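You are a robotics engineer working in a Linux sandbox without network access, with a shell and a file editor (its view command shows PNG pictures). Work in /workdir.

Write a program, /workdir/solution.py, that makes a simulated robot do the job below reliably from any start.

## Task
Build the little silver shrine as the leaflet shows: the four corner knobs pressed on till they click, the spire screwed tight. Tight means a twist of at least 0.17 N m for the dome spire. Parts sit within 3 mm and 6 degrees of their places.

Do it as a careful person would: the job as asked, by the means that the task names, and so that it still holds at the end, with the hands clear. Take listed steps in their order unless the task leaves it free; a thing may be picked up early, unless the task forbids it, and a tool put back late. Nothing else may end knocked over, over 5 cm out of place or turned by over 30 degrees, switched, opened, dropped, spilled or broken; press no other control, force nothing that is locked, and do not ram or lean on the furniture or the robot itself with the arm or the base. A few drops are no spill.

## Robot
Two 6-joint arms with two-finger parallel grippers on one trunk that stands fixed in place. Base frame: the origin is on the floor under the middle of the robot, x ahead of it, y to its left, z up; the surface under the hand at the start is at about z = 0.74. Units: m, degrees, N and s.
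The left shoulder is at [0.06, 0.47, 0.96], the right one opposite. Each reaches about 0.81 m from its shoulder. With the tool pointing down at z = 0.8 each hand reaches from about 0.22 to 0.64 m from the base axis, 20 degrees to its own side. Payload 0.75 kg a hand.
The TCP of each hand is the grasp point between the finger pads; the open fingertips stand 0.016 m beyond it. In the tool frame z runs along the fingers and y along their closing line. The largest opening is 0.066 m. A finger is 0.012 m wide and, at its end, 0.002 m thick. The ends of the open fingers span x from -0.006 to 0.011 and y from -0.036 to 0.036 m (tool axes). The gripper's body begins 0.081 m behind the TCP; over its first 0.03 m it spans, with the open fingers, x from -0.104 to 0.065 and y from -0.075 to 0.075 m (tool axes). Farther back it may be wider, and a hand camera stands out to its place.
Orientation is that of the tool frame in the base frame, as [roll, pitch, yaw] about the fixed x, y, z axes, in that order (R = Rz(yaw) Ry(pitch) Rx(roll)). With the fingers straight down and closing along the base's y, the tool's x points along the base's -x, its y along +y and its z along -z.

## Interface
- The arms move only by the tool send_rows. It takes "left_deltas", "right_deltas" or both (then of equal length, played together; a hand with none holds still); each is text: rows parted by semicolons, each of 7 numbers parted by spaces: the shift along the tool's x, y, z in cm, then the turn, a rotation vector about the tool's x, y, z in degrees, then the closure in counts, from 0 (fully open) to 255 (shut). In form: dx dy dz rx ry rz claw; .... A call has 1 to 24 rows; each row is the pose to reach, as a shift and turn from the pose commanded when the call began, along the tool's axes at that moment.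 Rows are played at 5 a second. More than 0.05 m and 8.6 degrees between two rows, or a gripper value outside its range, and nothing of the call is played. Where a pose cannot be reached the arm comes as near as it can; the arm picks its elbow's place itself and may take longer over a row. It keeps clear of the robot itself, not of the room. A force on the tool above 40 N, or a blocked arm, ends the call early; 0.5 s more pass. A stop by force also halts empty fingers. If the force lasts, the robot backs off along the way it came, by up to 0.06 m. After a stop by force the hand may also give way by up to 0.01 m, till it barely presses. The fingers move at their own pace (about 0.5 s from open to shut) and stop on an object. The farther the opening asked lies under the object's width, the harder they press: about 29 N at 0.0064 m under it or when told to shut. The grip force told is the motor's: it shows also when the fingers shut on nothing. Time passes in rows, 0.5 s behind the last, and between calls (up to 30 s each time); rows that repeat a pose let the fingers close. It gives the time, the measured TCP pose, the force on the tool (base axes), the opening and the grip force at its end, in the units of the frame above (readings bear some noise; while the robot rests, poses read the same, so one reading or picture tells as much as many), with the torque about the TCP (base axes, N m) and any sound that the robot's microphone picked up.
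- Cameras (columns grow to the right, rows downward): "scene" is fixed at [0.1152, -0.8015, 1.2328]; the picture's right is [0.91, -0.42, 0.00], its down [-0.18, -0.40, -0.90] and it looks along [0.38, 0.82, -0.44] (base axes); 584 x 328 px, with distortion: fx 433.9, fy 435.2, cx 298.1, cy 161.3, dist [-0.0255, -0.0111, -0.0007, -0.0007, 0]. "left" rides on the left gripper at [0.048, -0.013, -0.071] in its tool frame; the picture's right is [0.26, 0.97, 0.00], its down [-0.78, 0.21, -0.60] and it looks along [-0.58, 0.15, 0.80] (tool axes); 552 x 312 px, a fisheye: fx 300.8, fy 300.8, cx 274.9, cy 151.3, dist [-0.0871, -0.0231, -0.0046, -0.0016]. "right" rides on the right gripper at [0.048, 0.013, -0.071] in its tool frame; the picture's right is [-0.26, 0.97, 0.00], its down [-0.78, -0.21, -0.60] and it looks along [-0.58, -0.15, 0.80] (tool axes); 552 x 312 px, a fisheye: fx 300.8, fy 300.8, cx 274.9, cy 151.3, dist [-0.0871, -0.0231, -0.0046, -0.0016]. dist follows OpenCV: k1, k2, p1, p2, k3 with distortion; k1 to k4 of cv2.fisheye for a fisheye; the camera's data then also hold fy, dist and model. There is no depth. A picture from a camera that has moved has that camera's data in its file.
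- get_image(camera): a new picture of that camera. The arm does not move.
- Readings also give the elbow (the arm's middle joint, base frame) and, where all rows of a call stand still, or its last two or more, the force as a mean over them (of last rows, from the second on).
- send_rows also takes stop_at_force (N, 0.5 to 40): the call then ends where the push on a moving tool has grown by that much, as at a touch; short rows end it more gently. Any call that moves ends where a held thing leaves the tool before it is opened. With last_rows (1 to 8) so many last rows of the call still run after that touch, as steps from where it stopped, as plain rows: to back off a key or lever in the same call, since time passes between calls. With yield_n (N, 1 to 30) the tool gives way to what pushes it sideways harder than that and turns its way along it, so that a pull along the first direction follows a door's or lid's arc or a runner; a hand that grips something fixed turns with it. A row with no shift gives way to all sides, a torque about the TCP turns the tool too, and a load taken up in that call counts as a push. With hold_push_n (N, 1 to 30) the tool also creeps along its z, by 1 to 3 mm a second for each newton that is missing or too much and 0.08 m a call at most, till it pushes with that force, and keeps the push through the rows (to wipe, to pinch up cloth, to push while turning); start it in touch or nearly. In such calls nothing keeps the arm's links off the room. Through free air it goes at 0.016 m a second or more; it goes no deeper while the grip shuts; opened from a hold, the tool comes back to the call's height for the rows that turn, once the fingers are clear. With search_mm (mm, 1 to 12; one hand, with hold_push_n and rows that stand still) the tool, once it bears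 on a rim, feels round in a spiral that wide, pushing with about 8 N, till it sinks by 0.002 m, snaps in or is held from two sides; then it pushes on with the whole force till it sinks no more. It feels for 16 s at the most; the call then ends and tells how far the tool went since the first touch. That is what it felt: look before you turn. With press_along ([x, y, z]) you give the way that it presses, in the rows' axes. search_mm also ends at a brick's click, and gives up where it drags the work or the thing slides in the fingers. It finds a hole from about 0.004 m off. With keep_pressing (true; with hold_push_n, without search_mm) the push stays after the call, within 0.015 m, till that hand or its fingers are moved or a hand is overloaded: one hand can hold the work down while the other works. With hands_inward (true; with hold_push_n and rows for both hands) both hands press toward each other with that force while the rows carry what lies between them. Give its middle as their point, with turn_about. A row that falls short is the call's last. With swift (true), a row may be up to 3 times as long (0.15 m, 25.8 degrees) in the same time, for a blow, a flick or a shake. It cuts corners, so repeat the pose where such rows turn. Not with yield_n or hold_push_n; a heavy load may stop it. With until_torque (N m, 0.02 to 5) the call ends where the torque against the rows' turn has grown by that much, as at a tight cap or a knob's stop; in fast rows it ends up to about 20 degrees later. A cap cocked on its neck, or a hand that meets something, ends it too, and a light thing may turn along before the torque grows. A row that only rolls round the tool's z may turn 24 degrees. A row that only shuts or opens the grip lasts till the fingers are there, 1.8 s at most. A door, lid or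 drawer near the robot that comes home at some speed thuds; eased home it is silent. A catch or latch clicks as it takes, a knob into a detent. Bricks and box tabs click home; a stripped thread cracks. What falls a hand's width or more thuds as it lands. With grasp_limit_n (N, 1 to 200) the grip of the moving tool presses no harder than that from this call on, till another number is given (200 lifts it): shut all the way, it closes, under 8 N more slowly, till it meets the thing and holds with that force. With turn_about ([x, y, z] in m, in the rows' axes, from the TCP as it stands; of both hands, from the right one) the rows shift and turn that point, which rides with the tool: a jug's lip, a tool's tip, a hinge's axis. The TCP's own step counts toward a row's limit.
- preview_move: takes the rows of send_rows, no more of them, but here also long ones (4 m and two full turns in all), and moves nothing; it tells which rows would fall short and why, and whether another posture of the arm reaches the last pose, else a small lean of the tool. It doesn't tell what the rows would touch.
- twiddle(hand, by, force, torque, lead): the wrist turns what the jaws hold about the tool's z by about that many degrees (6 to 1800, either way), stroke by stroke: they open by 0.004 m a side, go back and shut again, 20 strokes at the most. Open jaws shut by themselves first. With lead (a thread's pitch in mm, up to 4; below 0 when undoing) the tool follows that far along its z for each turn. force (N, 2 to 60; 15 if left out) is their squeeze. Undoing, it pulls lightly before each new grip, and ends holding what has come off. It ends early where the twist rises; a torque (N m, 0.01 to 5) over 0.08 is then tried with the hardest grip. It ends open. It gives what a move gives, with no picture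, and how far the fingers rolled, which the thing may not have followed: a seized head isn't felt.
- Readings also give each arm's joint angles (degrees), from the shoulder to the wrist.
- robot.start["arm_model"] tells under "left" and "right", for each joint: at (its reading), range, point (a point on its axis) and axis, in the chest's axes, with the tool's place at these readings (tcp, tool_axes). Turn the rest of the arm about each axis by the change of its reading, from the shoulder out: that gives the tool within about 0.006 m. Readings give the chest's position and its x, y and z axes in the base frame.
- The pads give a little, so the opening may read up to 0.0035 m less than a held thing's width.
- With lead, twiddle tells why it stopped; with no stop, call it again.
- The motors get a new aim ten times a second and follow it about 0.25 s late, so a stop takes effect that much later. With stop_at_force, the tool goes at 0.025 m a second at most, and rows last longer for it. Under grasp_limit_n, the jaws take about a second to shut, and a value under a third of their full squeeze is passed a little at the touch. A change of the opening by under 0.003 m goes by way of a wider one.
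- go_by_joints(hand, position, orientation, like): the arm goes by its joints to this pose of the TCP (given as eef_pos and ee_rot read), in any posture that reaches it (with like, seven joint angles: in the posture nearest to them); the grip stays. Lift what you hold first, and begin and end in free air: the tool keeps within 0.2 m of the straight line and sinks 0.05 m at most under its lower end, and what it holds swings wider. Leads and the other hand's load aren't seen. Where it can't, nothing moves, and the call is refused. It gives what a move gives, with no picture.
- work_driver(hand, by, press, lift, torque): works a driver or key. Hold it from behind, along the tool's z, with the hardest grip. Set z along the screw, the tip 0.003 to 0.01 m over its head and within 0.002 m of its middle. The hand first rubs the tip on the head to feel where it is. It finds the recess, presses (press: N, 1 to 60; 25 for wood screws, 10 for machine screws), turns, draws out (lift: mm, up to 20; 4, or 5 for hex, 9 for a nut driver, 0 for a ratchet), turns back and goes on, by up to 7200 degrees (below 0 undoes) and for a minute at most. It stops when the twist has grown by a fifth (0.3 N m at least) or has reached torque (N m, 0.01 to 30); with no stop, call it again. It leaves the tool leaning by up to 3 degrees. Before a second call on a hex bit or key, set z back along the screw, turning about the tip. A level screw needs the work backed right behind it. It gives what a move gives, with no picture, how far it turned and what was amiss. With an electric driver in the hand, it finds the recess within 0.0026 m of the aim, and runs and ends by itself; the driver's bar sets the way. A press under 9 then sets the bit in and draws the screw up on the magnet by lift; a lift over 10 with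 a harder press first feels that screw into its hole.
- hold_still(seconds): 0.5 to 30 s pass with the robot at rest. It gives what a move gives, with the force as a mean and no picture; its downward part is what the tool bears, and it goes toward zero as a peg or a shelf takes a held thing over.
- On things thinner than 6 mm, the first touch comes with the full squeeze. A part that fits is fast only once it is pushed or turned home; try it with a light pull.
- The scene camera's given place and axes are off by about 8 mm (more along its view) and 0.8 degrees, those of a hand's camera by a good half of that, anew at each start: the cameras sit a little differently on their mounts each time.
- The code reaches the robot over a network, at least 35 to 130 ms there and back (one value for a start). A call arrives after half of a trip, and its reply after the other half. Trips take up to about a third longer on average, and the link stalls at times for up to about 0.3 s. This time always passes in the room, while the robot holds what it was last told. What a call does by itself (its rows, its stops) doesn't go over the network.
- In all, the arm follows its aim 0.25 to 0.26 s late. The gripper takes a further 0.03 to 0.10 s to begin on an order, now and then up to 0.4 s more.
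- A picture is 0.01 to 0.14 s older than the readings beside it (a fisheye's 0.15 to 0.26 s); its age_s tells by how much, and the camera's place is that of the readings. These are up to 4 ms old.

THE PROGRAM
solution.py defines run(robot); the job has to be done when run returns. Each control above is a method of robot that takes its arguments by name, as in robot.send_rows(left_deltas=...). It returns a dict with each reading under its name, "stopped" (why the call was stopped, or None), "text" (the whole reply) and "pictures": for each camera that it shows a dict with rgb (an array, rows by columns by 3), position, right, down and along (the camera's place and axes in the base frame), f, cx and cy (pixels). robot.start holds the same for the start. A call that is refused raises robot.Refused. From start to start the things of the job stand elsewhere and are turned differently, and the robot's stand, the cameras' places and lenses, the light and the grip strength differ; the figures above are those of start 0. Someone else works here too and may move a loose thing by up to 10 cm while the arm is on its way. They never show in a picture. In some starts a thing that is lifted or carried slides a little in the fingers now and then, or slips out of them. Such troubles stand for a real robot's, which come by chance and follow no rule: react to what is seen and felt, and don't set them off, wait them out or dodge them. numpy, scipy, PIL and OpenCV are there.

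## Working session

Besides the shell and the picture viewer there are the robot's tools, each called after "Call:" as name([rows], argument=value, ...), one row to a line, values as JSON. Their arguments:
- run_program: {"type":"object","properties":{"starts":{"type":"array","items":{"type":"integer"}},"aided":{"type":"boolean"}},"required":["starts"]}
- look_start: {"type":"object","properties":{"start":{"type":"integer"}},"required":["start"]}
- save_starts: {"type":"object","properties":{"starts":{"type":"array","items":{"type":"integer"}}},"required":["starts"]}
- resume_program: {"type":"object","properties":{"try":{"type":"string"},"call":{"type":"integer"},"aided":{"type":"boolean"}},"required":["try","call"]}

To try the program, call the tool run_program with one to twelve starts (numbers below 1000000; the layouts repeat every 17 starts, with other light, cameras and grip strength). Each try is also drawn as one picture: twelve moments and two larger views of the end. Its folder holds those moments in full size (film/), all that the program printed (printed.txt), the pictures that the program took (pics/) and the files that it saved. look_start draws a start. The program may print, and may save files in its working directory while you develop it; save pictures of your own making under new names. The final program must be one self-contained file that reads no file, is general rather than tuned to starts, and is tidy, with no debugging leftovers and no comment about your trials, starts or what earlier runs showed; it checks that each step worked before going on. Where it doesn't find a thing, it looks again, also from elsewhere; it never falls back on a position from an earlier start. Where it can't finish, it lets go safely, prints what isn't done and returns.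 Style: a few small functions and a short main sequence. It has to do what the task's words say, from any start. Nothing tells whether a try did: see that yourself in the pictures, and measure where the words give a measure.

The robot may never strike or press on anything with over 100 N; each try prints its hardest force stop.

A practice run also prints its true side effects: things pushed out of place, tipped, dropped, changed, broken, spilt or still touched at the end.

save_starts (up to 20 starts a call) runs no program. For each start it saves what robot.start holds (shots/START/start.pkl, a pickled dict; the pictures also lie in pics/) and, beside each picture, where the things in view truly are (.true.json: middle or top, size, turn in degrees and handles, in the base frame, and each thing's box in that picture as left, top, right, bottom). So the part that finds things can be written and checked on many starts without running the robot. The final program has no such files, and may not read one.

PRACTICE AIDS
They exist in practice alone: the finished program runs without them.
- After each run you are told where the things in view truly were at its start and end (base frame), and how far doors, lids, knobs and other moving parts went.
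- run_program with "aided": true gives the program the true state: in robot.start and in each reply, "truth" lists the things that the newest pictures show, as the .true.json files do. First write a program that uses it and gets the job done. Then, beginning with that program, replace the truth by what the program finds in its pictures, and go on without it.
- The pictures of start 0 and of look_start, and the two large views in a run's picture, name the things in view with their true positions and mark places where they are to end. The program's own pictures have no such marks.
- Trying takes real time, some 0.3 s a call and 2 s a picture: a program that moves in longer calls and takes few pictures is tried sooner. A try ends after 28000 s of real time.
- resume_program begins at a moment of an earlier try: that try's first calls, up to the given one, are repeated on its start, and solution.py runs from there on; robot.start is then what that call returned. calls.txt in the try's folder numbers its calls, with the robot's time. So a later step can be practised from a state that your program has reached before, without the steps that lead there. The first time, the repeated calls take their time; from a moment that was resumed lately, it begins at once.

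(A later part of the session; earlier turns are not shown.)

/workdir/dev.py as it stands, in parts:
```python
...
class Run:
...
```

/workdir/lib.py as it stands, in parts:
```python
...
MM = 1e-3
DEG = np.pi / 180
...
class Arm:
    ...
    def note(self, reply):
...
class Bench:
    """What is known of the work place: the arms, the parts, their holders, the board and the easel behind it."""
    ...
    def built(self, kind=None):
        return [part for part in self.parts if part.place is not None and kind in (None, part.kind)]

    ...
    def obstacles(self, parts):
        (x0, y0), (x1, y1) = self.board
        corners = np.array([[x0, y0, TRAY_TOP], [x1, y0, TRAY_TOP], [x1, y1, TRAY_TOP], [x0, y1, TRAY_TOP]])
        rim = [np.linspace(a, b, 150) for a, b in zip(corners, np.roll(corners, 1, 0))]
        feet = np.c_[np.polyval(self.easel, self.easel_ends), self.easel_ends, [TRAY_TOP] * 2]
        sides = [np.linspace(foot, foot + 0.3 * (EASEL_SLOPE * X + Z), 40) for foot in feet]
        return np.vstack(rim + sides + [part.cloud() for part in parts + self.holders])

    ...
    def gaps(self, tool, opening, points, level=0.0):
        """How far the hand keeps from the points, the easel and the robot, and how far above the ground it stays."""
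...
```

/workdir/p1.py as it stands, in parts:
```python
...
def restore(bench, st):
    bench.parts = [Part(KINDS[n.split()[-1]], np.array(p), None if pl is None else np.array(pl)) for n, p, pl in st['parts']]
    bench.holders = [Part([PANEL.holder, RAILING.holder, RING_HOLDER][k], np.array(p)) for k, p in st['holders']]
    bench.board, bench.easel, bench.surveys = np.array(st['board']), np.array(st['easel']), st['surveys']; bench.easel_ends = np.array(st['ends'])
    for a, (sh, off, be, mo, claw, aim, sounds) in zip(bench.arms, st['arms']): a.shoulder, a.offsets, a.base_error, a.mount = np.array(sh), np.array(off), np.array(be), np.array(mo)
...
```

```bash
cd /workdir; cat > x1.py <<'E'
import glob,re,sys,numpy as np,itertools
for f in sorted(glob.glob('runs/022*/dev.txt')):
    rows=[l.split() for l in open(f,errors='ignore') if ' EXP ' in l]
    if not rows:continue
    print(f.split('/')[1])
    for key,g in itertools.groupby(rows,key=lambda r:(r[2],r[3])):
        g=list(g);G=lambda k:np.array([float(r[r.index(k)+1]) for r in g])
        s='  %s p%s cum %d..%d roof %d Fz %.0f z %.1f..%.1f o %.1f..%.1f'%(*key,G('cum')[0],G('cum')[-1],G('roof')[-1],G('Fz').mean(),G('z')[0],G('z')[-1],G('o')[0],G('o')[-1])
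        if key[0][0]=='A':s+=' tz %.3f lag %.2f'%(G('tz')[1:].mean(),G('lag')[1:].mean())
        else:s+=' '+' '.join('%d:%d'%(c-1400,100*t) for c,t in zip(G('cum'),G('tz')))
        print(s+' POP'*sum('pop' in r for r in g))
E
python3 x1.py
```

```text
022_start51
  A1 p1 cum 1057..1067 roof 1 Fz 3 z -0.4..-0.4 o 23.6..23.6 tz 0.030 lag 0.26
  A1 p9 cum 1069..1078 roof 1 Fz 14 z -0.6..-1.1 o 23.6..23.6 tz 0.054 lag 0.32
  A1 p1 cum 1080..1090 roof 1 Fz 6 z -1.1..-1.1 o 23.6..23.6 tz 0.044 lag 0.26
  A1 p14 cum 1092..1102 roof 1 Fz 16 z -3.7..-4.2 o 23.0..23.0 tz 0.062 lag 0.28
  A2 p1 cum 1377..1388 roof 1 Fz 4 z 0.6..0.6 o 23.2..23.2 tz 0.047 lag 0.37
  A2 p9 cum 1390..1403 roof 1 Fz 15 z 0.4..0.1 o 23.2..23.2 tz 0.023 lag 0.24
  A2 p1 cum 1404..1416 roof 1 Fz 6 z 0.1..-0.0 o 23.2..23.2 tz 0.053 lag 0.28
  B p1 cum 1417..1447 roof 3 Fz 5 z 0.3..-0.1 o 23.3..23.3 17:3 19:2 20:5 21:3 22:6 24:3 25:2 26:4 28:3 29:5 30:8 31:9 32:10 34:12 35:8 36:5 37:8 37:8 38:15 40:14 40:15 41:15 42:13 43:15 44:12 45:17 46:16 47:16
  C p9 cum 1447..1448 roof 3 Fz 13 z -0.9..-1.1 o 23.6..23.4 47:12 48:19 49:15 48:18
  C p1 cum 1449..1451 roof 4 Fz 3 z -1.0..-0.8 o 23.4..23.4 49:19 50:18 50:18 51:19
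  C p9 cum 1452..1452 roof 4 Fz 13 z -1.2..-1.5 o 23.4..23.5 52:20 52:22 52:22 52:24
  C p1 cum 1454..1455 roof 5 Fz 5 z -1.4..-1.3 o 23.5..23.5 54:28 54:21 55:30 55:24 POP POP
  D- p1 cum 1455..1453 roof -5 Fz 6 z -0.4..0.3 o 22.8..22.8 55:-10 55:-16 55:-17 54:-14 55:-18 55:-20 54:-16 54:-10 54:-13 54:-13 53:-12 53:-10 POP
  D+ p9 cum 1453..1459 roof 5 Fz 12 z -0.1..-4.0 o 23.3..23.3 53:9 54:13 54:12 54:17 53:17 53:19 54:17 54:19 54:18 55:18 55:20 54:16 54:20 55:20 55:20 55:22 56:21 56:17 56:24 56:20 56:21 57:22 56:20 57:18 57:21 58:16 58:19 57:2 58:21 58:24 58:23 59:24 59:21
022_start53
  A1 p1 cum 1059..1069 roof 0 Fz 7 z -1.8..-1.9 o 23.1..23.1 tz 0.046 lag 0.45
  A1 p9 cum 1071..1081 roof 0 Fz 18 z -2.1..-2.4 o 23.1..23.1 tz 0.028 lag 0.44
  A1 p1 cum 1083..1093 roof 0 Fz 7 z -2.3..-2.3 o 23.1..23.1 tz 0.024 lag 0.28
  A1 p14 cum 1095..1105 roof 0 Fz 16 z -4.2..-4.9 o 22.7..22.7 tz 0.048 lag 0.29
  A2 p1 cum 1375..1387 roof 0 Fz 5 z 0.8..0.7 o 23.1..23.1 tz 0.040 lag 0.42
  A2 p9 cum 1390..1402 roof 0 Fz 18 z 0.2..-0.0 o 23.1..23.1 tz 0.037 lag 0.42
  A2 p1 cum 1404..1416 roof 0 Fz 3 z 0.1..0.1 o 23.0..23.0 tz 0.040 lag 0.38
  B p9 cum 1416..1465 roof 1 Fz 16 z -1.1..-1.9 o 23.0..23.0 16:6 18:4 19:3 20:7 22:5 23:8 24:3 26:7 27:4 28:9 29:4 31:5 32:4 33:8 34:5 36:4 37:5 38:2 40:4 41:6 42:5 44:4 45:5 46:9 47:12 48:7 50:9 51:10 53:10 53:15 55:12 56:11 57:10 58:11 59:14 61:14 62:12 63:19 64:17 65:17
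  C p1 cum 1465..1467 roof 3 Fz 3 z -1.6..-1.5 o 23.0..23.0 65:11 65:19 66:19 67:25
  C p9 cum 1467..1469 roof 3 Fz 14 z -1.8..-2.1 o 23.5..23.5 67:25 68:25 69:30 69:28
  C p1 cum 1470..1470 roof 5 Fz 3 z -1.8..-1.7 o 23.5..23.5 70:24 70:23 70:21 POP POP
  D- p1 cum 1470..1469 roof -5 Fz 6 z -1.3..-0.8 o 22.9..22.8 70:-11 70:-12 71:-12 70:-19 70:-19 70:-14 70:-16 69:-17 70:-22 70:-13 69:-9 68:-18 69:-13 POP
  D+ p1 cum 1468..1469 roof 6 Fz 5 z -0.1..0.2 o 23.3..23.3 68:10 68:15 69:16 69:17 69:14 69:13 70:18 69:17
022_start56
  A1 p1 cum 1058..1068 roof 2 Fz 5 z -1.1..-1.1 o 23.0..23.0 tz 0.050 lag 0.27
  A1 p9 cum 1070..1079 roof 2 Fz 14 z -1.2..-1.3 o 23.0..23.0 tz 0.056 lag 0.48
  A1 p1 cum 1082..1091 roof 2 Fz 8 z -1.5..-1.6 o 23.0..23.0 tz 0.046 lag 0.29
  A1 p14 cum 1092..1092 roof 2 Fz 16 z -5.0..-5.0 o 22.9..22.9 tz nan lag nan
  A2 p1 cum 1377..1389 roof 1 Fz 5 z 0.4..0.3 o 22.9..22.9 tz 0.055 lag 0.41
  A2 p9 cum 1391..1403 roof 1 Fz 16 z 0.2..-0.2 o 22.9..22.9 tz 0.058 lag 0.37
  A2 p1 cum 1405..1417 roof 1 Fz 3 z -0.2..-0.3 o 22.9..22.9 tz 0.047 lag 0.41
  B p1 cum 1418..1462 roof 3 Fz 6 z 0.2..-0.4 o 23.3..23.3 18:3 19:5 20:6 21:5 23:5 24:5 25:2 27:6 28:9 29:2 31:7 32:1 33:7 35:-5 36:8 37:0 38:5 40:4 41:6 42:-1 44:4 45:4 46:6 46:7 47:8 49:10 50:9 52:10 52:9 54:11 55:11 57:10 57:12 58:18 59:13 60:15 61:16 62:19
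  C p9 cum 1462..1466 roof 2 Fz 15 z -0.9..-1.4 o 23.3..23.3 62:21 64:13 64:15 66:16
  C p1 cum 1465..1467 roof 4 Fz 7 z -1.4..-1.3 o 23.3..23.3 65:18 66:19 67:16 67:24
  C p9 cum 1468..1469 roof 3 Fz 14 z -1.6..-3.3 o 23.3..23.4 68:19 68:25 68:16 69:22
  C p1 cum 1469..1469 roof 5 Fz 2 z -2.9..-3.0 o 23.4..23.4 69:14 69:12 POP
  D- p1 cum 1469..1452 roof -2 Fz 5 z -0.4..-0.4 o 23.2..23.2 69:-11 69:-12 69:-14 68:-14 68:-12 68:-16 67:-18 66:-17 67:-20 65:-11 65:-18 63:-16 62:-13 61:-16 59:-10 58:-21 57:-11 56:-13 55:-10 54:-10 53:-9 52:-14 POP
  D+ p9 cum 1451..1471 roof 3 Fz 13 z -1.5..-3.2 o 23.1..23.4 51:11 52:8 52:13 53:15 54:11 55:14 56:11 57:11 58:14 58:10 59:14 60:15 61:17 62:13 63:22 63:19 64:20 65:16 66:19 67:21 67:19 68:18 68:23 69:24 69:20 69:27 70:23 70:28 71:28 71:28
022_start60
  A1 p1 cum 1058..1068 roof 0 Fz 5 z -1.7..-1.8 o 23.3..23.3 tz 0.052 lag 0.44
  A1 p9 cum 1070..1079 roof 1 Fz 17 z -2.5..-2.7 o 23.3..23.3 tz 0.056 lag 0.27
  A1 p1 cum 1081..1091 roof 1 Fz 7 z -2.7..-2.7 o 23.3..23.3 tz 0.028 lag 0.39
  A1 p14 cum 1093..1103 roof 1 Fz 17 z -3.7..-4.2 o 22.7..22.7 tz 0.040 lag 0.38
  A2 p1 cum 1376..1389 roof 0 Fz 7 z -1.0..-1.2 o 23.3..23.3 tz 0.047 lag 0.26
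  A2 p9 cum 1391..1403 roof 0 Fz 15 z -1.4..-2.1 o 23.3..23.3 tz 0.053 lag 0.23
  A2 p1 cum 1405..1417 roof 0 Fz 4 z -2.1..-2.2 o 23.3..23.3 tz 0.033 lag 0.33
  B p9 cum 1419..1446 roof 1 Fz 14 z 0.7..-2.8 o 23.5..23.5 19:1 20:2 21:5 22:4 24:0 25:3 26:5 27:4 29:6 29:3 31:7 32:10 33:11 35:7 36:9 37:9 38:9 39:6 41:10 41:11 43:10 44:15 44:18 46:17
  C p1 cum 1446..1448 roof 2 Fz 2 z -2.8..-2.7 o 23.5..23.5 46:7 46:11 47:14 48:16
  C p9 cum 1448..1451 roof 2 Fz 16 z -3.1..-3.4 o 23.5..23.5 48:17 49:21 50:18 51:17
  C p1 cum 1451..1453 roof 4 Fz 5 z -3.3..-3.1 o 23.5..23.5 51:16 52:19 52:28 53:17 POP
  C p9 cum 1453..1454 roof 4 Fz 14 z -3.2..-3.9 o 23.5..23.6 53:25 54:21 54:21 54:23
  D- p1 cum 1455..1442 roof -1 Fz 7 z -3.4..-3.8 o 23.6..23.3 55:-11 55:-15 55:-16 54:-13 54:-14 54:-14 54:-20 53:-21 53:-19 53:-20 53:-18 52:-19 51:-23 51:-16 49:-19 48:-16 47:-18 46:-15 45:-17 44:-11 43:-15 42:-14
  D+ p1 cum 1442..1455 roof 3 Fz 7 z -0.3..-1.1 o 23.4..23.5 42:13 43:16 44:12 44:12 44:16 45:16 46:17 47:14 47:16 48:14 49:17 49:11 50:18 50:17 50:19 51:22 52:22 52:21 53:20 54:28 55:27 55:28
022_start63
  A1 p1 cum 1058..1068 roof 0 Fz 6 z -0.2..-0.3 o 23.2..23.2 tz 0.036 lag 0.41
  A1 p9 cum 1070..1080 roof 0 Fz 15 z -0.4..-0.5 o 23.2..23.2 tz 0.050 lag 0.31
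  A1 p1 cum 1082..1092 roof 0 Fz 5 z -0.4..-0.4 o 23.2..23.2 tz 0.030 lag 0.37
  A1 p14 cum 1095..1105 roof 0 Fz 21 z -1.1..-1.4 o 23.2..23.2 tz 0.062 lag 0.45
  A2 p1 cum 1376..1388 roof 0 Fz 4 z 1.8..1.5 o 23.4..23.4 tz 0.060 lag 0.44
  A2 p9 cum 1390..1402 roof 0 Fz 16 z 1.3..1.1 o 23.4..23.4 tz 0.045 lag 0.33
  A2 p1 cum 1404..1416 roof 0 Fz 4 z 1.3..1.2 o 23.4..23.4 tz 0.062 lag 0.31
  B p9 cum 1418..1463 roof 0 Fz 16 z -1.3..-1.8 o 23.1..23.1 18:4 19:6 21:6 22:6 23:9 25:2 26:5 27:4 28:7 30:5 31:4 32:6 33:1 35:7 36:5 38:4 39:2 40:6 41:3 43:2 44:8 45:3 47:6 48:8 49:6 50:11 52:8 53:10 54:14 55:14 57:11 58:12 59:11 60:17 62:16 63:16
  C p1 cum 1463..1464 roof 2 Fz 4 z -1.6..-1.4 o 23.1..23.1 63:20 64:15 64:18 64:14
  C p9 cum 1466..1469 roof 1 Fz 14 z -1.7..-1.9 o 23.1..23.1 66:23 67:19 68:23 69:23
  C p1 cum 1469..1470 roof 4 Fz 3 z -1.6..-1.3 o 23.1..23.1 69:19 69:20 69:21 70:16 POP POP POP
  C p9 cum 1470..1470 roof 5 Fz 18 z -1.8..-1.8 o 23.1..23.1 70:28 70:22
  D- p1 cum 1471..1469 roof -5 Fz 4 z -1.4..-1.1 o 23.1..23.1 71:-2 71:-9 70:-17 70:-18 70:-14 70:-14 69:-14 69:-13 69:-18
  D+ p1 cum 1469..1470 roof 5 Fz 4 z -1.1..-0.5 o 23.3..23.3 69:6 70:15 69:12 69:18 70:15 70:17 70:12 70:14
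022_start65
  A1 p1 cum 1053..1063 roof 0 Fz 6 z -1.2..-1.2 o 23.2..23.2 tz 0.056 lag 0.34
  A1 p9 cum 1065..1075 roof 0 Fz 13 z -1.3..-1.4 o 23.2..23.2 tz 0.046 lag 0.38
  A1 p1 cum 1077..1087 roof 0 Fz 6 z -1.3..-1.4 o 23.2..23.2 tz 0.026 lag 0.30
  A1 p14 cum 1088..1092 roof 0 Fz 18 z -3.9..-5.6 o 22.8..22.7 tz 0.035 lag 0.47
  A2 p1 cum 1377..1388 roof 0 Fz 5 z 1.0..0.9 o 23.0..23.0 tz 0.048 lag 0.38
  A2 p9 cum 1390..1402 roof 0 Fz 13 z 0.7..0.7 o 23.0..23.0 tz 0.053 lag 0.32
  A2 p1 cum 1404..1416 roof 0 Fz 4 z 0.8..0.8 o 23.0..23.0 tz 0.050 lag 0.41
  B p9 cum 1418..1451 roof 0 Fz 14 z -1.5..-3.5 o 23.2..23.2 18:3 19:4 20:2 21:4 23:3 24:6 25:7 27:1 28:7 29:2 30:9 31:5 32:4 34:6 35:8 36:12 37:10 38:15 39:11 40:9 41:14 42:19 43:11 43:11 45:14 46:18 47:15 48:13 49:14 50:19 51:22
  C p1 cum 1451..1453 roof 2 Fz 1 z -3.2..-3.1 o 23.2..23.2 51:12 51:15 52:23 53:23
  C p9 cum 1454..1455 roof 2 Fz 16 z -3.5..-3.9 o 23.0..23.0 54:25 54:26 55:28 55:25
  C p1 cum 1455..1456 roof 5 Fz 3 z -3.7..-3.4 o 23.0..23.0 55:23 56:28 56:16 POP POP
  D- p1 cum 1456..1454 roof -5 Fz 8 z -0.8..-0.0 o 23.4..23.4 56:-11 56:-14 55:-13 56:-17 56:-17 55:-19 54:-19 55:-13 55:-20 54:-15 54:-18 54:-20
  D+ p1 cum 1454..1455 roof 5 Fz 7 z -0.5..0.1 o 23.4..23.4 54:12 55:17 54:19 54:15 55:14 55:19 54:12 55:13 55:14
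022_start66
  A1 p1 cum 1057..1066 roof 1 Fz 5 z -0.7..-0.9 o 23.2..23.2 tz 0.036 lag 0.26
  A1 p9 cum 1068..1077 roof 1 Fz 13 z -1.2..-1.3 o 23.2..23.2 tz 0.046 lag 0.32
  A1 p1 cum 1079..1089 roof 1 Fz 5 z -1.1..-1.1 o 23.2..23.2 tz 0.028 lag 0.24
  A1 p14 cum 1091..1101 roof 1 Fz 20 z -1.6..-1.9 o 23.2..23.2 tz 0.036 lag 0.41
  A2 p1 cum 1377..1389 roof 1 Fz 5 z 1.4..1.3 o 23.3..23.3 tz 0.027 lag 0.27
  A2 p9 cum 1391..1403 roof 1 Fz 16 z 1.1..1.0 o 23.3..23.3 tz 0.027 lag 0.40
  A2 p1 cum 1405..1417 roof 1 Fz 6 z 1.2..1.2 o 23.3..23.3 tz 0.020 lag 0.23
  B p9 cum 1418..1450 roof 1 Fz 16 z 1.0..0.1 o 23.3..23.3 18:3 19:6 20:5 22:6 23:1 24:6 25:4 27:7 28:8 29:7 30:9 32:9 33:4 34:12 35:6 37:10 38:4 39:10 40:9 42:12 43:7 44:13 45:8 46:17 47:15 48:15 49:17 50:20
  C p1 cum 1451..1452 roof 3 Fz 0 z 0.5..0.6 o 23.3..23.3 51:12 50:16 51:21 52:23
  C p9 cum 1453..1454 roof 3 Fz 17 z 0.1..-0.3 o 23.3..23.5 53:20 54:22 54:23 54:27
  C p1 cum 1455..1456 roof 4 Fz 2 z 0.1..0.1 o 23.5..23.5 55:17 55:28 56:26 56:20 POP
  C p9 cum 1457..1458 roof 4 Fz 17 z -0.3..-0.4 o 23.5..23.5 57:25 57:25 58:23 58:26
  D- p1 cum 1458..1455 roof -5 Fz 7 z 0.1..1.0 o 23.0..23.0 58:-11 57:-19 57:-20 57:-23 57:-30 56:-27 55:-22 55:-22 55:-11 55:-18 55:-11 POP POP
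  D+ p1 cum 1455..1456 roof 5 Fz 7 z 0.6..1.0 o 23.2..23.2 55:13 55:15 55:13 55:9 55:12 55:15 55:20 55:14 56:14 56:14
022_start69
  A1 p1 cum 1058..1068 roof 1 Fz 5 z -0.5..-0.6 o 23.5..23.5 tz 0.020 lag 0.31
  A1 p9 cum 1069..1080 roof 1 Fz 13 z -0.8..-0.9 o 23.5..23.5 tz 0.048 lag 0.24
  A1 p1 cum 1081..1092 roof 1 Fz 6 z -1.0..-1.1 o 23.5..23.5 tz 0.050 lag 0.40
  A1 p14 cum 1093..1103 roof 1 Fz 16 z -3.7..-4.4 o 22.6..22.6 tz 0.036 lag 0.28
  A2 p1 cum 1377..1388 roof 1 Fz 5 z 0.4..0.4 o 23.3..23.3 tz 0.053 lag 0.33
  A2 p9 cum 1390..1402 roof 1 Fz 14 z -0.5..-1.5 o 23.3..23.3 tz 0.042 lag 0.32
  A2 p1 cum 1404..1416 roof 1 Fz 4 z -1.5..-1.6 o 23.3..23.3 tz 0.045 lag 0.40
  B p9 cum 1418..1463 roof 1 Fz 13 z -1.9..-3.9 o 23.4..23.4 18:1 19:2 20:4 22:2 23:10 25:3 25:9 27:5 29:0 30:4 31:4 32:3 34:3 35:5 36:7 37:3 39:2 40:1 42:6 43:4 44:6 45:4 46:3 48:7 49:13 50:8 51:12 53:13 54:17 55:12 56:13 58:14 58:15 60:11 61:19 62:16 63:16
  C p1 cum 1463..1465 roof 3 Fz 0 z -3.7..-3.6 o 23.4..23.4 63:14 63:15 64:19 65:22
  C p9 cum 1466..1465 roof 3 Fz 11 z -4.3..-4.5 o 23.2..23.2 66:15 65:22
  D- p1 cum 1466..1450 roof -1 Fz 5 z -0.7..-1.1 o 23.4..23.4 66:-12 66:-17 65:-13 65:-17 65:-16 64:-17 64:-16 64:-15 63:-13 62:-15 61:-10 61:-18 59:-14 58:-12 57:-13 56:-10 55:-9 54:-11 53:-9 52:-11 51:-9 50:-7
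  D+ p1 cum 1450..1470 roof 5 Fz 6 z -0.9..-1.5 o 23.1..23.2 50:7 51:8 52:8 53:10 54:12 55:12 54:14 55:11 56:12 57:12 58:13 59:15 60:15 60:10 60:18 62:16 62:18 64:17 64:16 65:13 65:21 66:21 66:22 67:17 67:22 68:22 69:22 69:26 70:28 69:21 70:15 70:17 POP POP
022_start72
  A1 p1 cum 1059..1069 roof 0 Fz 5 z 0.4..0.3 o 23.0..23.0 tz 0.050 lag 0.42
  A1 p9 cum 1070..1080 roof 0 Fz 14 z 0.4..0.3 o 23.0..23.0 tz 0.034 lag 0.36
  A1 p1 cum 1082..1092 roof 0 Fz 6 z 0.3..0.2 o 23.0..23.0 tz 0.026 lag 0.37
  A1 p14 cum 1095..1105 roof 0 Fz 19 z -2.0..-3.1 o 23.0..23.0 tz 0.040 lag 0.45
  A2 p1 cum 1376..1388 roof 0 Fz 5 z 0.4..0.4 o 23.6..23.6 tz 0.037 lag 0.38
  A2 p9 cum 1390..1402 roof 0 Fz 14 z 0.3..0.2 o 23.6..23.6 tz 0.062 lag 0.41
  A2 p1 cum 1404..1416 roof 0 Fz 6 z 0.1..0.2 o 23.6..23.6 tz 0.043 lag 0.43
  B p9 cum 1417..1449 roof 1 Fz 17 z -0.0..-0.8 o 23.1..23.2 17:2 18:4 19:3 21:5 22:8 23:7 25:3 26:3 27:6 29:2 30:5 31:6 32:4 34:8 35:6 36:9 37:10 38:10 40:15 41:12 42:12 43:15 44:14 46:14 47:15 48:19 49:17
  C p1 cum 1450..1452 roof 2 Fz 4 z -0.8..-0.6 o 23.2..23.2 50:14 50:19 51:17 52:18
  C p9 cum 1452..1454 roof 2 Fz 15 z -1.6..-1.4 o 23.2..23.2 52:22 53:24 54:20 54:23
  C p1 cum 1455..1457 roof 3 Fz 3 z -1.4..-1.5 o 23.2..23.2 55:24 55:28 56:24 57:28
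  C p9 cum 1458..1458 roof 4 Fz 16 z -1.6..-1.6 o 23.2..23.2 58:26 59:33 58:32
  D- p1 cum 1458..1443 roof -1 Fz 7 z -2.5..-2.6 o 23.3..23.4 58:-10 59:-21 59:-18 58:-22 58:-26 58:-26 57:-28 57:-22 56:-22 54:-25 53:-22 53:-20 51:-24 50:-14 49:-18 48:-15 48:-16 46:-12 46:-13 45:-13 43:-13 43:-13
  D+ p1 cum 1442..1456 roof 5 Fz 7 z 1.5..1.7 o 23.1..22.9 42:14 43:14 44:21 45:11 46:17 47:14 47:14 48:19 49:16 49:18 51:17 50:15 51:17 52:26 53:23 54:22 54:19 55:23 55:23 56:23 57:21 56:15 POP POP POP/workdir/x1.py:9: RuntimeWarning: Mean of empty slice.
  if key[0][0]=='A':s+=' tz %.3f lag %.2f'%(G('tz')[1:].mean(),G('lag')[1:].mean())
numpy/_core/_methods.py:144: RuntimeWarning: invalid value encountered in scalar divide
  ret = ret.dtype.type(ret / rcount)
```

```bash
cd /workdir && cat lg.sh; grep -a -n -E "^\[[0-9]+\] (==|!!|STOCK|LET)" runs/022_start58/dev.txt | cut -c1-190
```

```text
# lg.sh run from to  : dev log lines between call numbers, without survey noise
awk -v a=$2 -v b=$3 '{n=substr($1,2)+0; if(n>=a&&n<=b)print}' runs/$1/dev.txt | grep -vE "sight_plinth plinth|find_mount|edges_shown" | sed 's/  */ /g; s/\[ /[/g; s/(the readings are from.*//' | cut -c1-${4:-170}
9:[76] STOCK t=118 cpu 59 16 board [ 305.5 -519.   620.5  112.5] easel [ -0.09 648.29] [-452.  -19.]
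28:[76] == lotus seat right onto plinth from [337. -57. 752.] to [ 369. -232.  776.] cost 0.1 skew 0 lean 0/0 t=118 cpu 0
52:[112] == arched panel right onto plinth from [ 564. -345.  752.] to [ 360. -190.  777.] cost 1.6 skew 0 lean 0/0 t=197 cpu 0
72:[149] == side railing right onto plinth from [590. -89. 752.] to [ 319. -239.  777.] cost 28.8 skew -6 lean 24/24 t=243 cpu 1
93:[189] == side railing right onto plinth from [ 578. -440.  752.] to [ 418. -220.  777.] cost 4.4 skew 0 lean 0/0 t=300 cpu 0
113:[230] == pillar right onto plinth from [ 374. -404.  752.] to [ 407. -183.  777.] cost 1.2 skew 0 lean 0/0 t=352 cpu 2
158:[272] == pillar right onto plinth from [ 445. -344.  752.] to [ 421. -256.  775.] cost 0.5 skew 0 lean 0/0 t=410 cpu 1
203:[308] == pillar right onto plinth from [ 445. -404.  752.] to [ 316. -201.  778.] cost 0.2 skew 0 lean 0/0 t=462 cpu 0
248:[346] == pillar right onto plinth from [ 374. -344.  752.] to [ 329. -275.  777.] cost 0.0 skew 0 lean 0/0 t=511 cpu 0
293:[386] == roof left down from [394. 139. 752.] to [350. -54. 752.] cost 2.4 skew 0 lean 8/8 t=559 cpu 12
305:[414] == roof right onto plinth from [351. -53. 752.] to [ 368. -229.  875.] cost 0.0 skew 0 lean 0/0 t=614 cpu 0
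331:[458] == corner knob right onto roof from [ 501. -375.  752.] to [ 408. -184.  882.] cost 6.4 skew 0 lean 0/0 t=675 cpu 2
359:[497] == corner knob right onto roof from [ 507. -442.  752.] to [ 421. -258.  880.] cost 5.9 skew 0 lean 0/0 t=727 cpu 1
387:[530] == corner knob right onto roof from [ 466. -538.  740.] to [ 315. -200.  882.] cost 5.9 skew 0 lean 0/0 t=773 cpu 1
415:[568] == corner knob right down from [ 298. -412.  748.] to [359. -46. 760.] cost 1116.0 skew 0 lean 76/18 t=827 cpu 9
430:[597] == corner knob right down from [357. -47. 760.] to [369. -26. 752.] cost 23.3 skew 0 lean 37/49 t=877 cpu 11
440:[601] == corner knob right down from [354. -47. 760.] to [369. -26. 752.] cost 24.0 skew 0 lean 37/49 t=901 cpu 13
442:[602] !! in pick Trouble('the right arm was stopped: stopped in row 4 (right hand): the force on the tool passed its limit at 47 N (the readings are from after the stop); the commanded p
443:[602] LET GO
444:[667] STOCK t=1013 cpu 10 16 board [ 307. -519.  619.  114.] easel [ -0.07 653.05] [-453.5  -19. ]
463:[667] == regrip corner knob
466:[672] !! in see_base Trouble('the roof is not where it was')
467:[672] LET GO
468:[735] STOCK t=1121 cpu 10 16 board [ 307.  -520.5  622.   115.5] easel [ -0.08 653.38] [-455.   -17.5]
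487:[735] == regrip corner knob
492:[753] !! in take_hold Trouble('the fingers missed the corner knob')
493:[753] LET GO
494:[817] STOCK t=1247 cpu 8 16 board [ 307.  -520.5  622.   115.5] easel [ -0.08 653.38] [-455.   -17.5]
513:[817] == regrip corner knob
518:[831] !! in take_hold Trouble('the fingers missed the corner knob')
519:[831] LET GO
520:[894] STOCK t=1366 cpu 12 16 board [ 307.  -520.5  622.   115.5] easel [ -0.09 649.86] [-453.5  -19. ]
539:[894] == regrip corner knob
544:[909] !! in take_hold Trouble('the fingers missed the corner knob')
545:[909] LET GO
546:[972] STOCK t=1489 cpu 10 16 board [ 307.  -519.   620.5  114. ] easel [ -0.07 652.56] [-453.5  -19. ]
565:[972] == regrip corner knob
570:[986] !! in take_hold Trouble('the fingers missed the corner knob')
571:[986] LET GO
```

View /workdir/runs/022_start58/film.png

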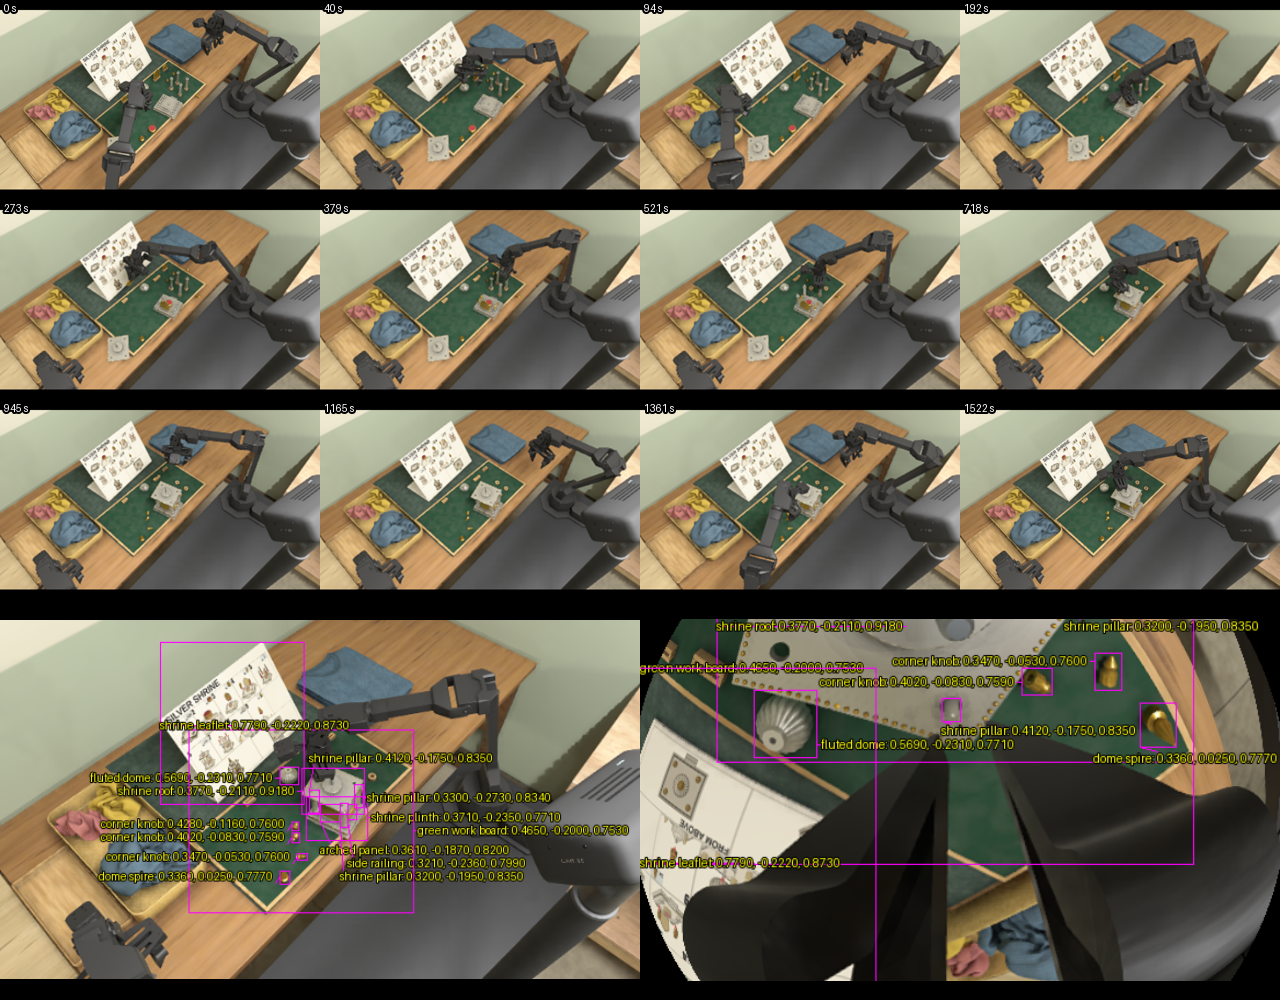

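```bash
cd /workdir && export OMP_NUM_THREADS=1; bash lg.sh 022_start58 568 603; cat > h2.py <<'E'
from dev import *
import sys
exec(open('p1.py').read().split('for name in')[0].split('import sys')[1])
R=Run(sys.argv[1]);a,b=int(sys.argv[2]),int(sys.argv[3]);B=Bench(R)
for l in R.L:
    if l.get('name')=='checkpoint' and l['n']<=a:restore(B,l['state'])
    if l['call'] in('send_rows','go_by_joints') and a<=l['n']<=b:
        side=l['args'].get('hand') or ('right' if 'right_deltas' in l['args'] else 'left');arm=B.arms[side=='left'];q0=arm.q;arm.note(l['reply']);T=arm.tool
        g,h=B.gaps(T,arm.opening,B.obstacles(B.built()));rows=l['args'].get(side+'_deltas','').split(';')
        print(l['n'],l['call'],len(rows),'q',(arm.q/DEG).round(),'tcp',(T[:3,3]/MM).round(),'z',T[:3,2],'gap %.0f h %.0f'%(g.min()/MM,h/MM),l['reply'][side+'_contact_force'],l['reply'][side+'_wrist_torque'],l['reply'].get('heard') or '','elbow',l['reply'][side+'_elbow'])
        if l['reply']['stopped']:print(*rows,sep='\n')
E
python3 h2.py 022_start58 594 606
```

```text
[568] see_base roof 0.58 0.53 [0.14 -0.39 0.06 0.02 0.49 0.11]
[568] see_base roof 0.57 0.53 [0.15 0.08 0.06 -0.01 0.49 0.08]
[568] see_built corner knob 0.97 1.00 [0.43 0.46 -0.44 -0.37 -0.26 -0.01]
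[568] seated [0.316, -0.203, 0.896] TRUE [0.315, -0.2, 0.895] y28.0 t0 TRUE [0.371, -0.235, 0.771] y12.0 t0
[568] == corner knob right down from [298. -412. 748.] to [359. -46. 760.] cost 1116.0 skew 0 lean 76/18 t=827 cpu 9
[571] fit_from corner knob 0.73 1.00 [-1.15 -1.45 -0.63 -0. 0.01 -1.77]
[571] fit_from corner knob 0.18 1.00 [0.14 2.79 -0.22 0. 0. 10.61]
[571] fit_from corner knob 0.32 1.00 [4.41 0.08 0.41 0. 0. 6.47]
[571] fit_from corner knob 0.73 1.00 [-1.15 -1.45 -0.63 -0. 0.01 -1.77]
[571] fit_from corner knob 0.70 1.00 [-0.58 -4.52 -0.65 -0. 0. -21.58]
[571] fit_from corner knob 0.24 1.00 [-0.31 -0.88 0.02 -0. 0. 5.29]
[571] loose [0.283, -0.414, 0.748] TRUE [0.285, -0.411, 0.748] y-93.0 t86
[583] straddled [3.28 1.69 3.25]
[584] shut 14.6 [3.02 2.03 3.2 -0.78 1.32 0.38] [-2.7 -0.8 1.1]
[586] lifted [3.15 2.89 24.92 -0.4 0.89 0.29]
[587] fit_from corner knob 0.75 0.66 [1.09 -0.1 -1.91 -0.02 -0.24 -0.26]
[587] held at [6.84 -0.13 14.8 ] open 14.6
[590] fit_from corner knob 0.86 0.67 [0.45 0.07 -0.63 -0.04 -0.19 -0.33]
[590] held at [7.29 -0.09 14.2 ] open 14.6
[597] == corner knob right down from [357. -47. 760.] to [369. -26. 752.] cost 23.3 skew 0 lean 37/49 t=877 cpu 11
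[599] # send_rows None ['heard: pop, pop, pop, thud, thud, thud']
[600] # go_by_joints None ['heard: thud, thud']
[601] fit_from corner knob 0.94 1.00 [-2.21 -0.38 -2.23 0. -0. 0.03]
[601] fit_from corner knob 0.26 1.00 [-2.48 0.33 -0.36 0. -0. 0.64]
[601] fit_from corner knob 0.37 1.00 [-3.77 1.25 -0.73 0. -0. 14.17]
[601] fit_from corner knob 0.94 1.00 [-2.72 0.19 -2.24 0. -0. 4.92]
[601] fit_from corner knob 0.94 1.00 [-0.35 -1.81 -2.24 0. -0. -14.91]
[601] fit_from corner knob 0.32 1.00 [-1.43 -0.75 -0.42 0.01 -0. -1.83]
[601] loose [0.345, -0.057, 0.759] TRUE [0.346, -0.053, 0.76] y-49.0 t86
[601] == corner knob right down from [354. -47. 760.] to [369. -26. 752.] cost 24.0 skew 0 lean 37/49 t=901 cpu 13
[602] # send_rows stopped in row 4 (right hand): the force on the tool passed its limit at 47 N 
[602] !! in pick Trouble('the right arm was stopped: stopped in row 4 (right hand): the force on the tool passed its limit at 47 N 
[602] LET GO
594 send_rows 4 q [55. 40. 85. -0. 45. 13.] tcp [355. -48. 776.] z [ 0.11  0.11 -0.99] gap 27 h 6 [-0.6, 0.8, 6.9] [-0.17, 0.09, -0.01]  elbow [0.1959, -0.2711, 1.1508]
595 send_rows 4 q [55. 41. 85. -0. 45. 13.] tcp [355. -48. 775.] z [ 0.11  0.11 -0.99] gap 27 h 6 [2.9, 5.7, -1.9] [-0.13, 0.07, 0.02]  elbow [0.1959, -0.2723, 1.1496]
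596 send_rows 3 q [55. 41. 85. -0. 45. 13.] tcp [355. -48. 775.] z [ 0.11  0.11 -0.99] gap 24 h 6 [1.1, 0.4, -0.8] [-0.01, -0.01, 0.0]  elbow [0.1959, -0.2723, 1.1496]
597 send_rows 10 q [56. 34. 87. -0. 49. 14.] tcp [350. -50. 823.] z [ 0.12  0.12 -0.99] gap 28 h 53 [4.1, 5.2, 0.7] [-0.14, 0.12, -0.03]  elbow [0.1817, -0.2898, 1.1749]
598 send_rows 24 q [  60.   19.  121. -114.   24.  -22.] tcp [364. -80. 876.] z [ 0.67  0.44 -0.59] gap -0 h 106 [3.1, 6.4, -4.3] [0.0, -0.11, -0.14]  elbow [0.1398, -0.3371, 1.2249]
599 send_rows 10 q [  61.   24.  126. -151.   28.  -21.] tcp [325. -63. 836.] z [ 0.56  0.6  -0.57] gap -4 h 62 [-0.8, 2.9, 30.8] [-3.53, 0.27, -0.09] pop, pop, pop, thud, thud, thud elbow [0.1458, -0.3131, 1.2091]
600 go_by_joints 1 q [  62.   24.  126. -151.   28.  -21.] tcp [325. -63. 836.] z [ 0.56  0.6  -0.57] gap -4 h 62 [-3.3, 1.8, 30.1] [-3.44, 0.11, -0.22] thud, thud elbow [0.1458, -0.3131, 1.2091]
602 send_rows 5 q [  61.   24.  126. -151.   28.  -23.] tcp [324. -64. 835.] z [ 0.56  0.6  -0.58] gap -3 h 62 [-1.1, -0.2, 6.3] [-1.07, 0.09, -0.22]  elbow [0.1458, -0.3131, 1.2091]
-0.0500 0.2881 -0.3787 -0.2556 -0.4291 -2.5998 132
-2.2475 0.8886 0.0273 -1.1760 -3.4015 0.9731 132
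-2.2475 0.8886 0.0273 -1.1760 -3.4015 0.9731 132
-2.2475 0.8886 0.0273 -1.1760 -3.4015 0.9731 132
-0.1291 -0.1142 -0.1398 0.0651 -0.0051 -0.0525 132
603 go_by_joints 1 q [  61.   24.  126. -151.   28.  -23.] tcp [324. -63. 837.] z [ 0.56  0.6  -0.57] gap -2 h 62 [0.3, -0.8, 0.4] [-0.48, 0.19, 0.02]  elbow [0.1458, -0.3131, 1.2091]
604 send_rows 3 q [  61.   24.  126. -151.   28.  -23.] tcp [324. -63. 837.] z [ 0.56  0.6  -0.57] gap -2 h 63 [-0.3, -0.5, -1.2] [-0.05, -0.21, 0.02]  elbow [0.1453, -0.3184, 1.2114]
605 send_rows 9 q [  63.   15.  134. -147.   28.  -26.] tcp [301. -87. 868.] z [ 0.57  0.61 -0.56] gap 4 h 91 [-0.8, -0.1, 0.8] [-0.02, 0.05, -0.03]  elbow [0.1198, -0.3514, 1.2347]
606 send_rows 24 q [ 48.  -9. 127. -62.  52.  33.] tcp [ 402. -293. 1008.] z [ 0.79 -0.18 -0.59] gap 100 h 218 [0.8, 1.1, -4.5] [0.06, -0.03, 0.21]  elbow [0.068, -0.4562, 1.2656]
```

```bash
cd /workdir && export OMP_NUM_THREADS=1; for s in 51 53 56 65 66 69; do echo "=== $s"; grep -a -B14 -m1 '!! in' runs/022_start$s/dev.txt | grep -av "fit_from" | sed 's/  */ /g; s/\[ /[/g; s/(the readings are from.*//' | cut -c1-230; grep -a -B200 -m1 '!! in' runs/022_start$s/dev.txt | grep -a "==" | tail -1 | cut -c1-150; done
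```

```text
=== 51
[550] !! in see_loose Trouble('the corner knob is not where it was')
[546] == corner knob right onto roof from [ 598. -285.  752.] to [ 326. -155.  883.] cost 6.3 skew 0 lean 8/8 t=819 cpu 1
=== 53
[696] loose [0.358, -0.033, 0.76] TRUE [0.359, -0.032, 0.762] y168.0 t100
[706] straddled [-0.51 -0.03 -1.59]
[707] shut 23.0 [-0.24 0.95 -0.32 -0.03 -0.21 -0.12] [2.4 2.8 -0.7]
[709] lifted [1.16 2.53 28.91 0.65 -0.46 -0.29]
[710] held at [3.2 -0.15 11.88] open 23.0
[714] held at [3.55 -0.19 11.99] open 23.0
[721] == spire right onto roof from [334. 8. 752.] to [447. -151. 938.] cost 2.2 skew 0 lean 0/0 t=1130 cpu 1
[724] loose [0.335, 0.008, 0.776] TRUE [0.333, 0.009, 0.777] y-165.0 t0
[732] straddled [0.06 -0.61 -1.36]
[733] shut 24.1 [0.1 -0.22 -1.19 -0.64 0.22 0.3 ] [2.4 3.7 0.4]
[735] !! in lift Trouble('the spire slipped out')
[721] == spire right onto roof from [334.   8. 752.] to [ 447. -151.  938.] cost 2.2 skew 0 lean 0/0 t=1130 cpu 1
=== 56
[694] line_up [-0.16 0.19 56.8 ] [-0.13 -0.16 0.18] [3.8 3.6 1.4]
[698] dip [0.2 0.4 44.81] [-1.04 0.76 0.19] [-1.5 -1.4 0.9]
[711] feel_down [-0.31 0.09 1. ] [-0.99 0.67 0.31] [1.8 0.8 2.8]
[712] lean [-0.53 -0.15 0.51] [-1.06 0.74 0.31] [-1.9 -3. 5.1]
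[712] sink True
[716] see_base roof 0.88 0.35 [0.68 0.18 0.28 -0.11 -0.04 0.06]
[716] see_built dome 0.38 0.87 [-0.32 0.1 -0.36 -0.24 0.18 -0.05]
[716] seated [0.392, -0.173, 0.916] TRUE [0.389, -0.173, 0.915] y157.0 t0 TRUE [0.391, -0.183, 0.771] y2.0 t0
[716] == spire right onto roof from [278. -84. 752.] to [392. -173. 938.] cost 3.3 skew 0 lean 8/8 t=1059 cpu 1
[719] loose [0.281, -0.084, 0.776] TRUE [0.278, -0.083, 0.777] y40.0 t0
[729] straddled [0.29 -1.13 -0.5 ]
[730] shut 23.6 [0.66 -0.3 -0.31 -0.71 0.34 0.6 ] [0. -0.2 0.4]
[732] !! in lift Trouble('the spire slipped out')
[716] == spire right onto roof from [278. -84. 752.] to [ 392. -173.  938.] cost 3.3 skew 0 lean 8/8 t=1059 cpu 1
=== 65
[645] held at [4.9 -0.09 13.06] open 14.4
[648] # send_rows None ["right hand out of reach, approached as far as the arm can: row 2 (row 2: the arm would meet the robot's body; short by 0.003 m and 0.0 degrees)"]
[648] !! in dip Trouble('the right arm was stopped: out of reach')
[621] == corner knob right down from [330.  15. 760.] to [370. -16. 752.] cost 23.2 skew 0 lean 43/43 t=950 cpu 10
=== 66
[80] arched panel [0.56, -0.342, 0.796] tilt 0 yaw 90 
[80] lotus seat [0.308, 0.039, 0.762] tilt 0 yaw 0 
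[80] side railing [0.576, -0.438, 0.775] tilt 0 yaw 90 
[80] side railing [0.586, -0.087, 0.775] tilt 0 yaw 90 
[80] spire [0.409, 0.142, 0.765] tilt 0 yaw 0 
[80] corner knob [0.307, -0.279, 0.766] tilt 0 yaw 0 
[80] corner knob [0.418, -0.57, 0.754] tilt 0 yaw 0 
[80] corner knob [0.526, -0.414, 0.766] tilt 0 yaw 0 
[80] corner knob [0.336, -0.353, 0.766] tilt 0 yaw 0 
[80] == drag [529.46 -195.11 751.75 -0.05 -0.12 13.28]
[85] see_base plinth 0.77 0.36 [-1.41 0.45 0.79 -0.05 -0.02 -0.04]
[96] straddled [0.82 0.24 0.79]
[97] shut 7.3 [0.81 0.39 0.88 -0.22 0.34 -0.35] [0.9 0.3 -0.2]
[98] # send_rows stopped in row 4 (right hand): the held thing left the tool; the commanded pose is now the measured one []
[98] !! in slide Trouble('the right arm was stopped: stopped in row 4 (right hand): the held thing left the tool; the commanded pose is now the measured one')
[80] == drag [ 529.46 -195.11  751.75   -0.05   -0.12   13.28]
=== 69
[667] loose [0.331, 0.169, 0.75] TRUE [0.328, 0.165, 0.75] y-167.0 t98
[681] straddled [0.04 -2.42 1.21]
[682] shut 24.0 [1.28 -2.65 1.93 -0.75 0.33 -0.45] [-0.3 -0.3 -0.2]
[684] lifted [2.19 -2.87 28.88 -1.24 -0.34 -0.73]
[685] held at [-0.21 -0.31 11.98] open 24.0
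[689] held at [-0.47 -0.09 12.35] open 24.0
[695] # send_rows stopped in row 1 (left hand): the force on the tool passed its limit at 40 N 
[695] !! in release Trouble('the left arm was stopped: stopped in row 1 (left hand): the force on the tool passed its limit at 40 N 
[663] == spire left down from [336. 145. 754.] to [360. -68. 752.] cost 24.7 skew 0 lean 48/50 t=945 cpu 11
```

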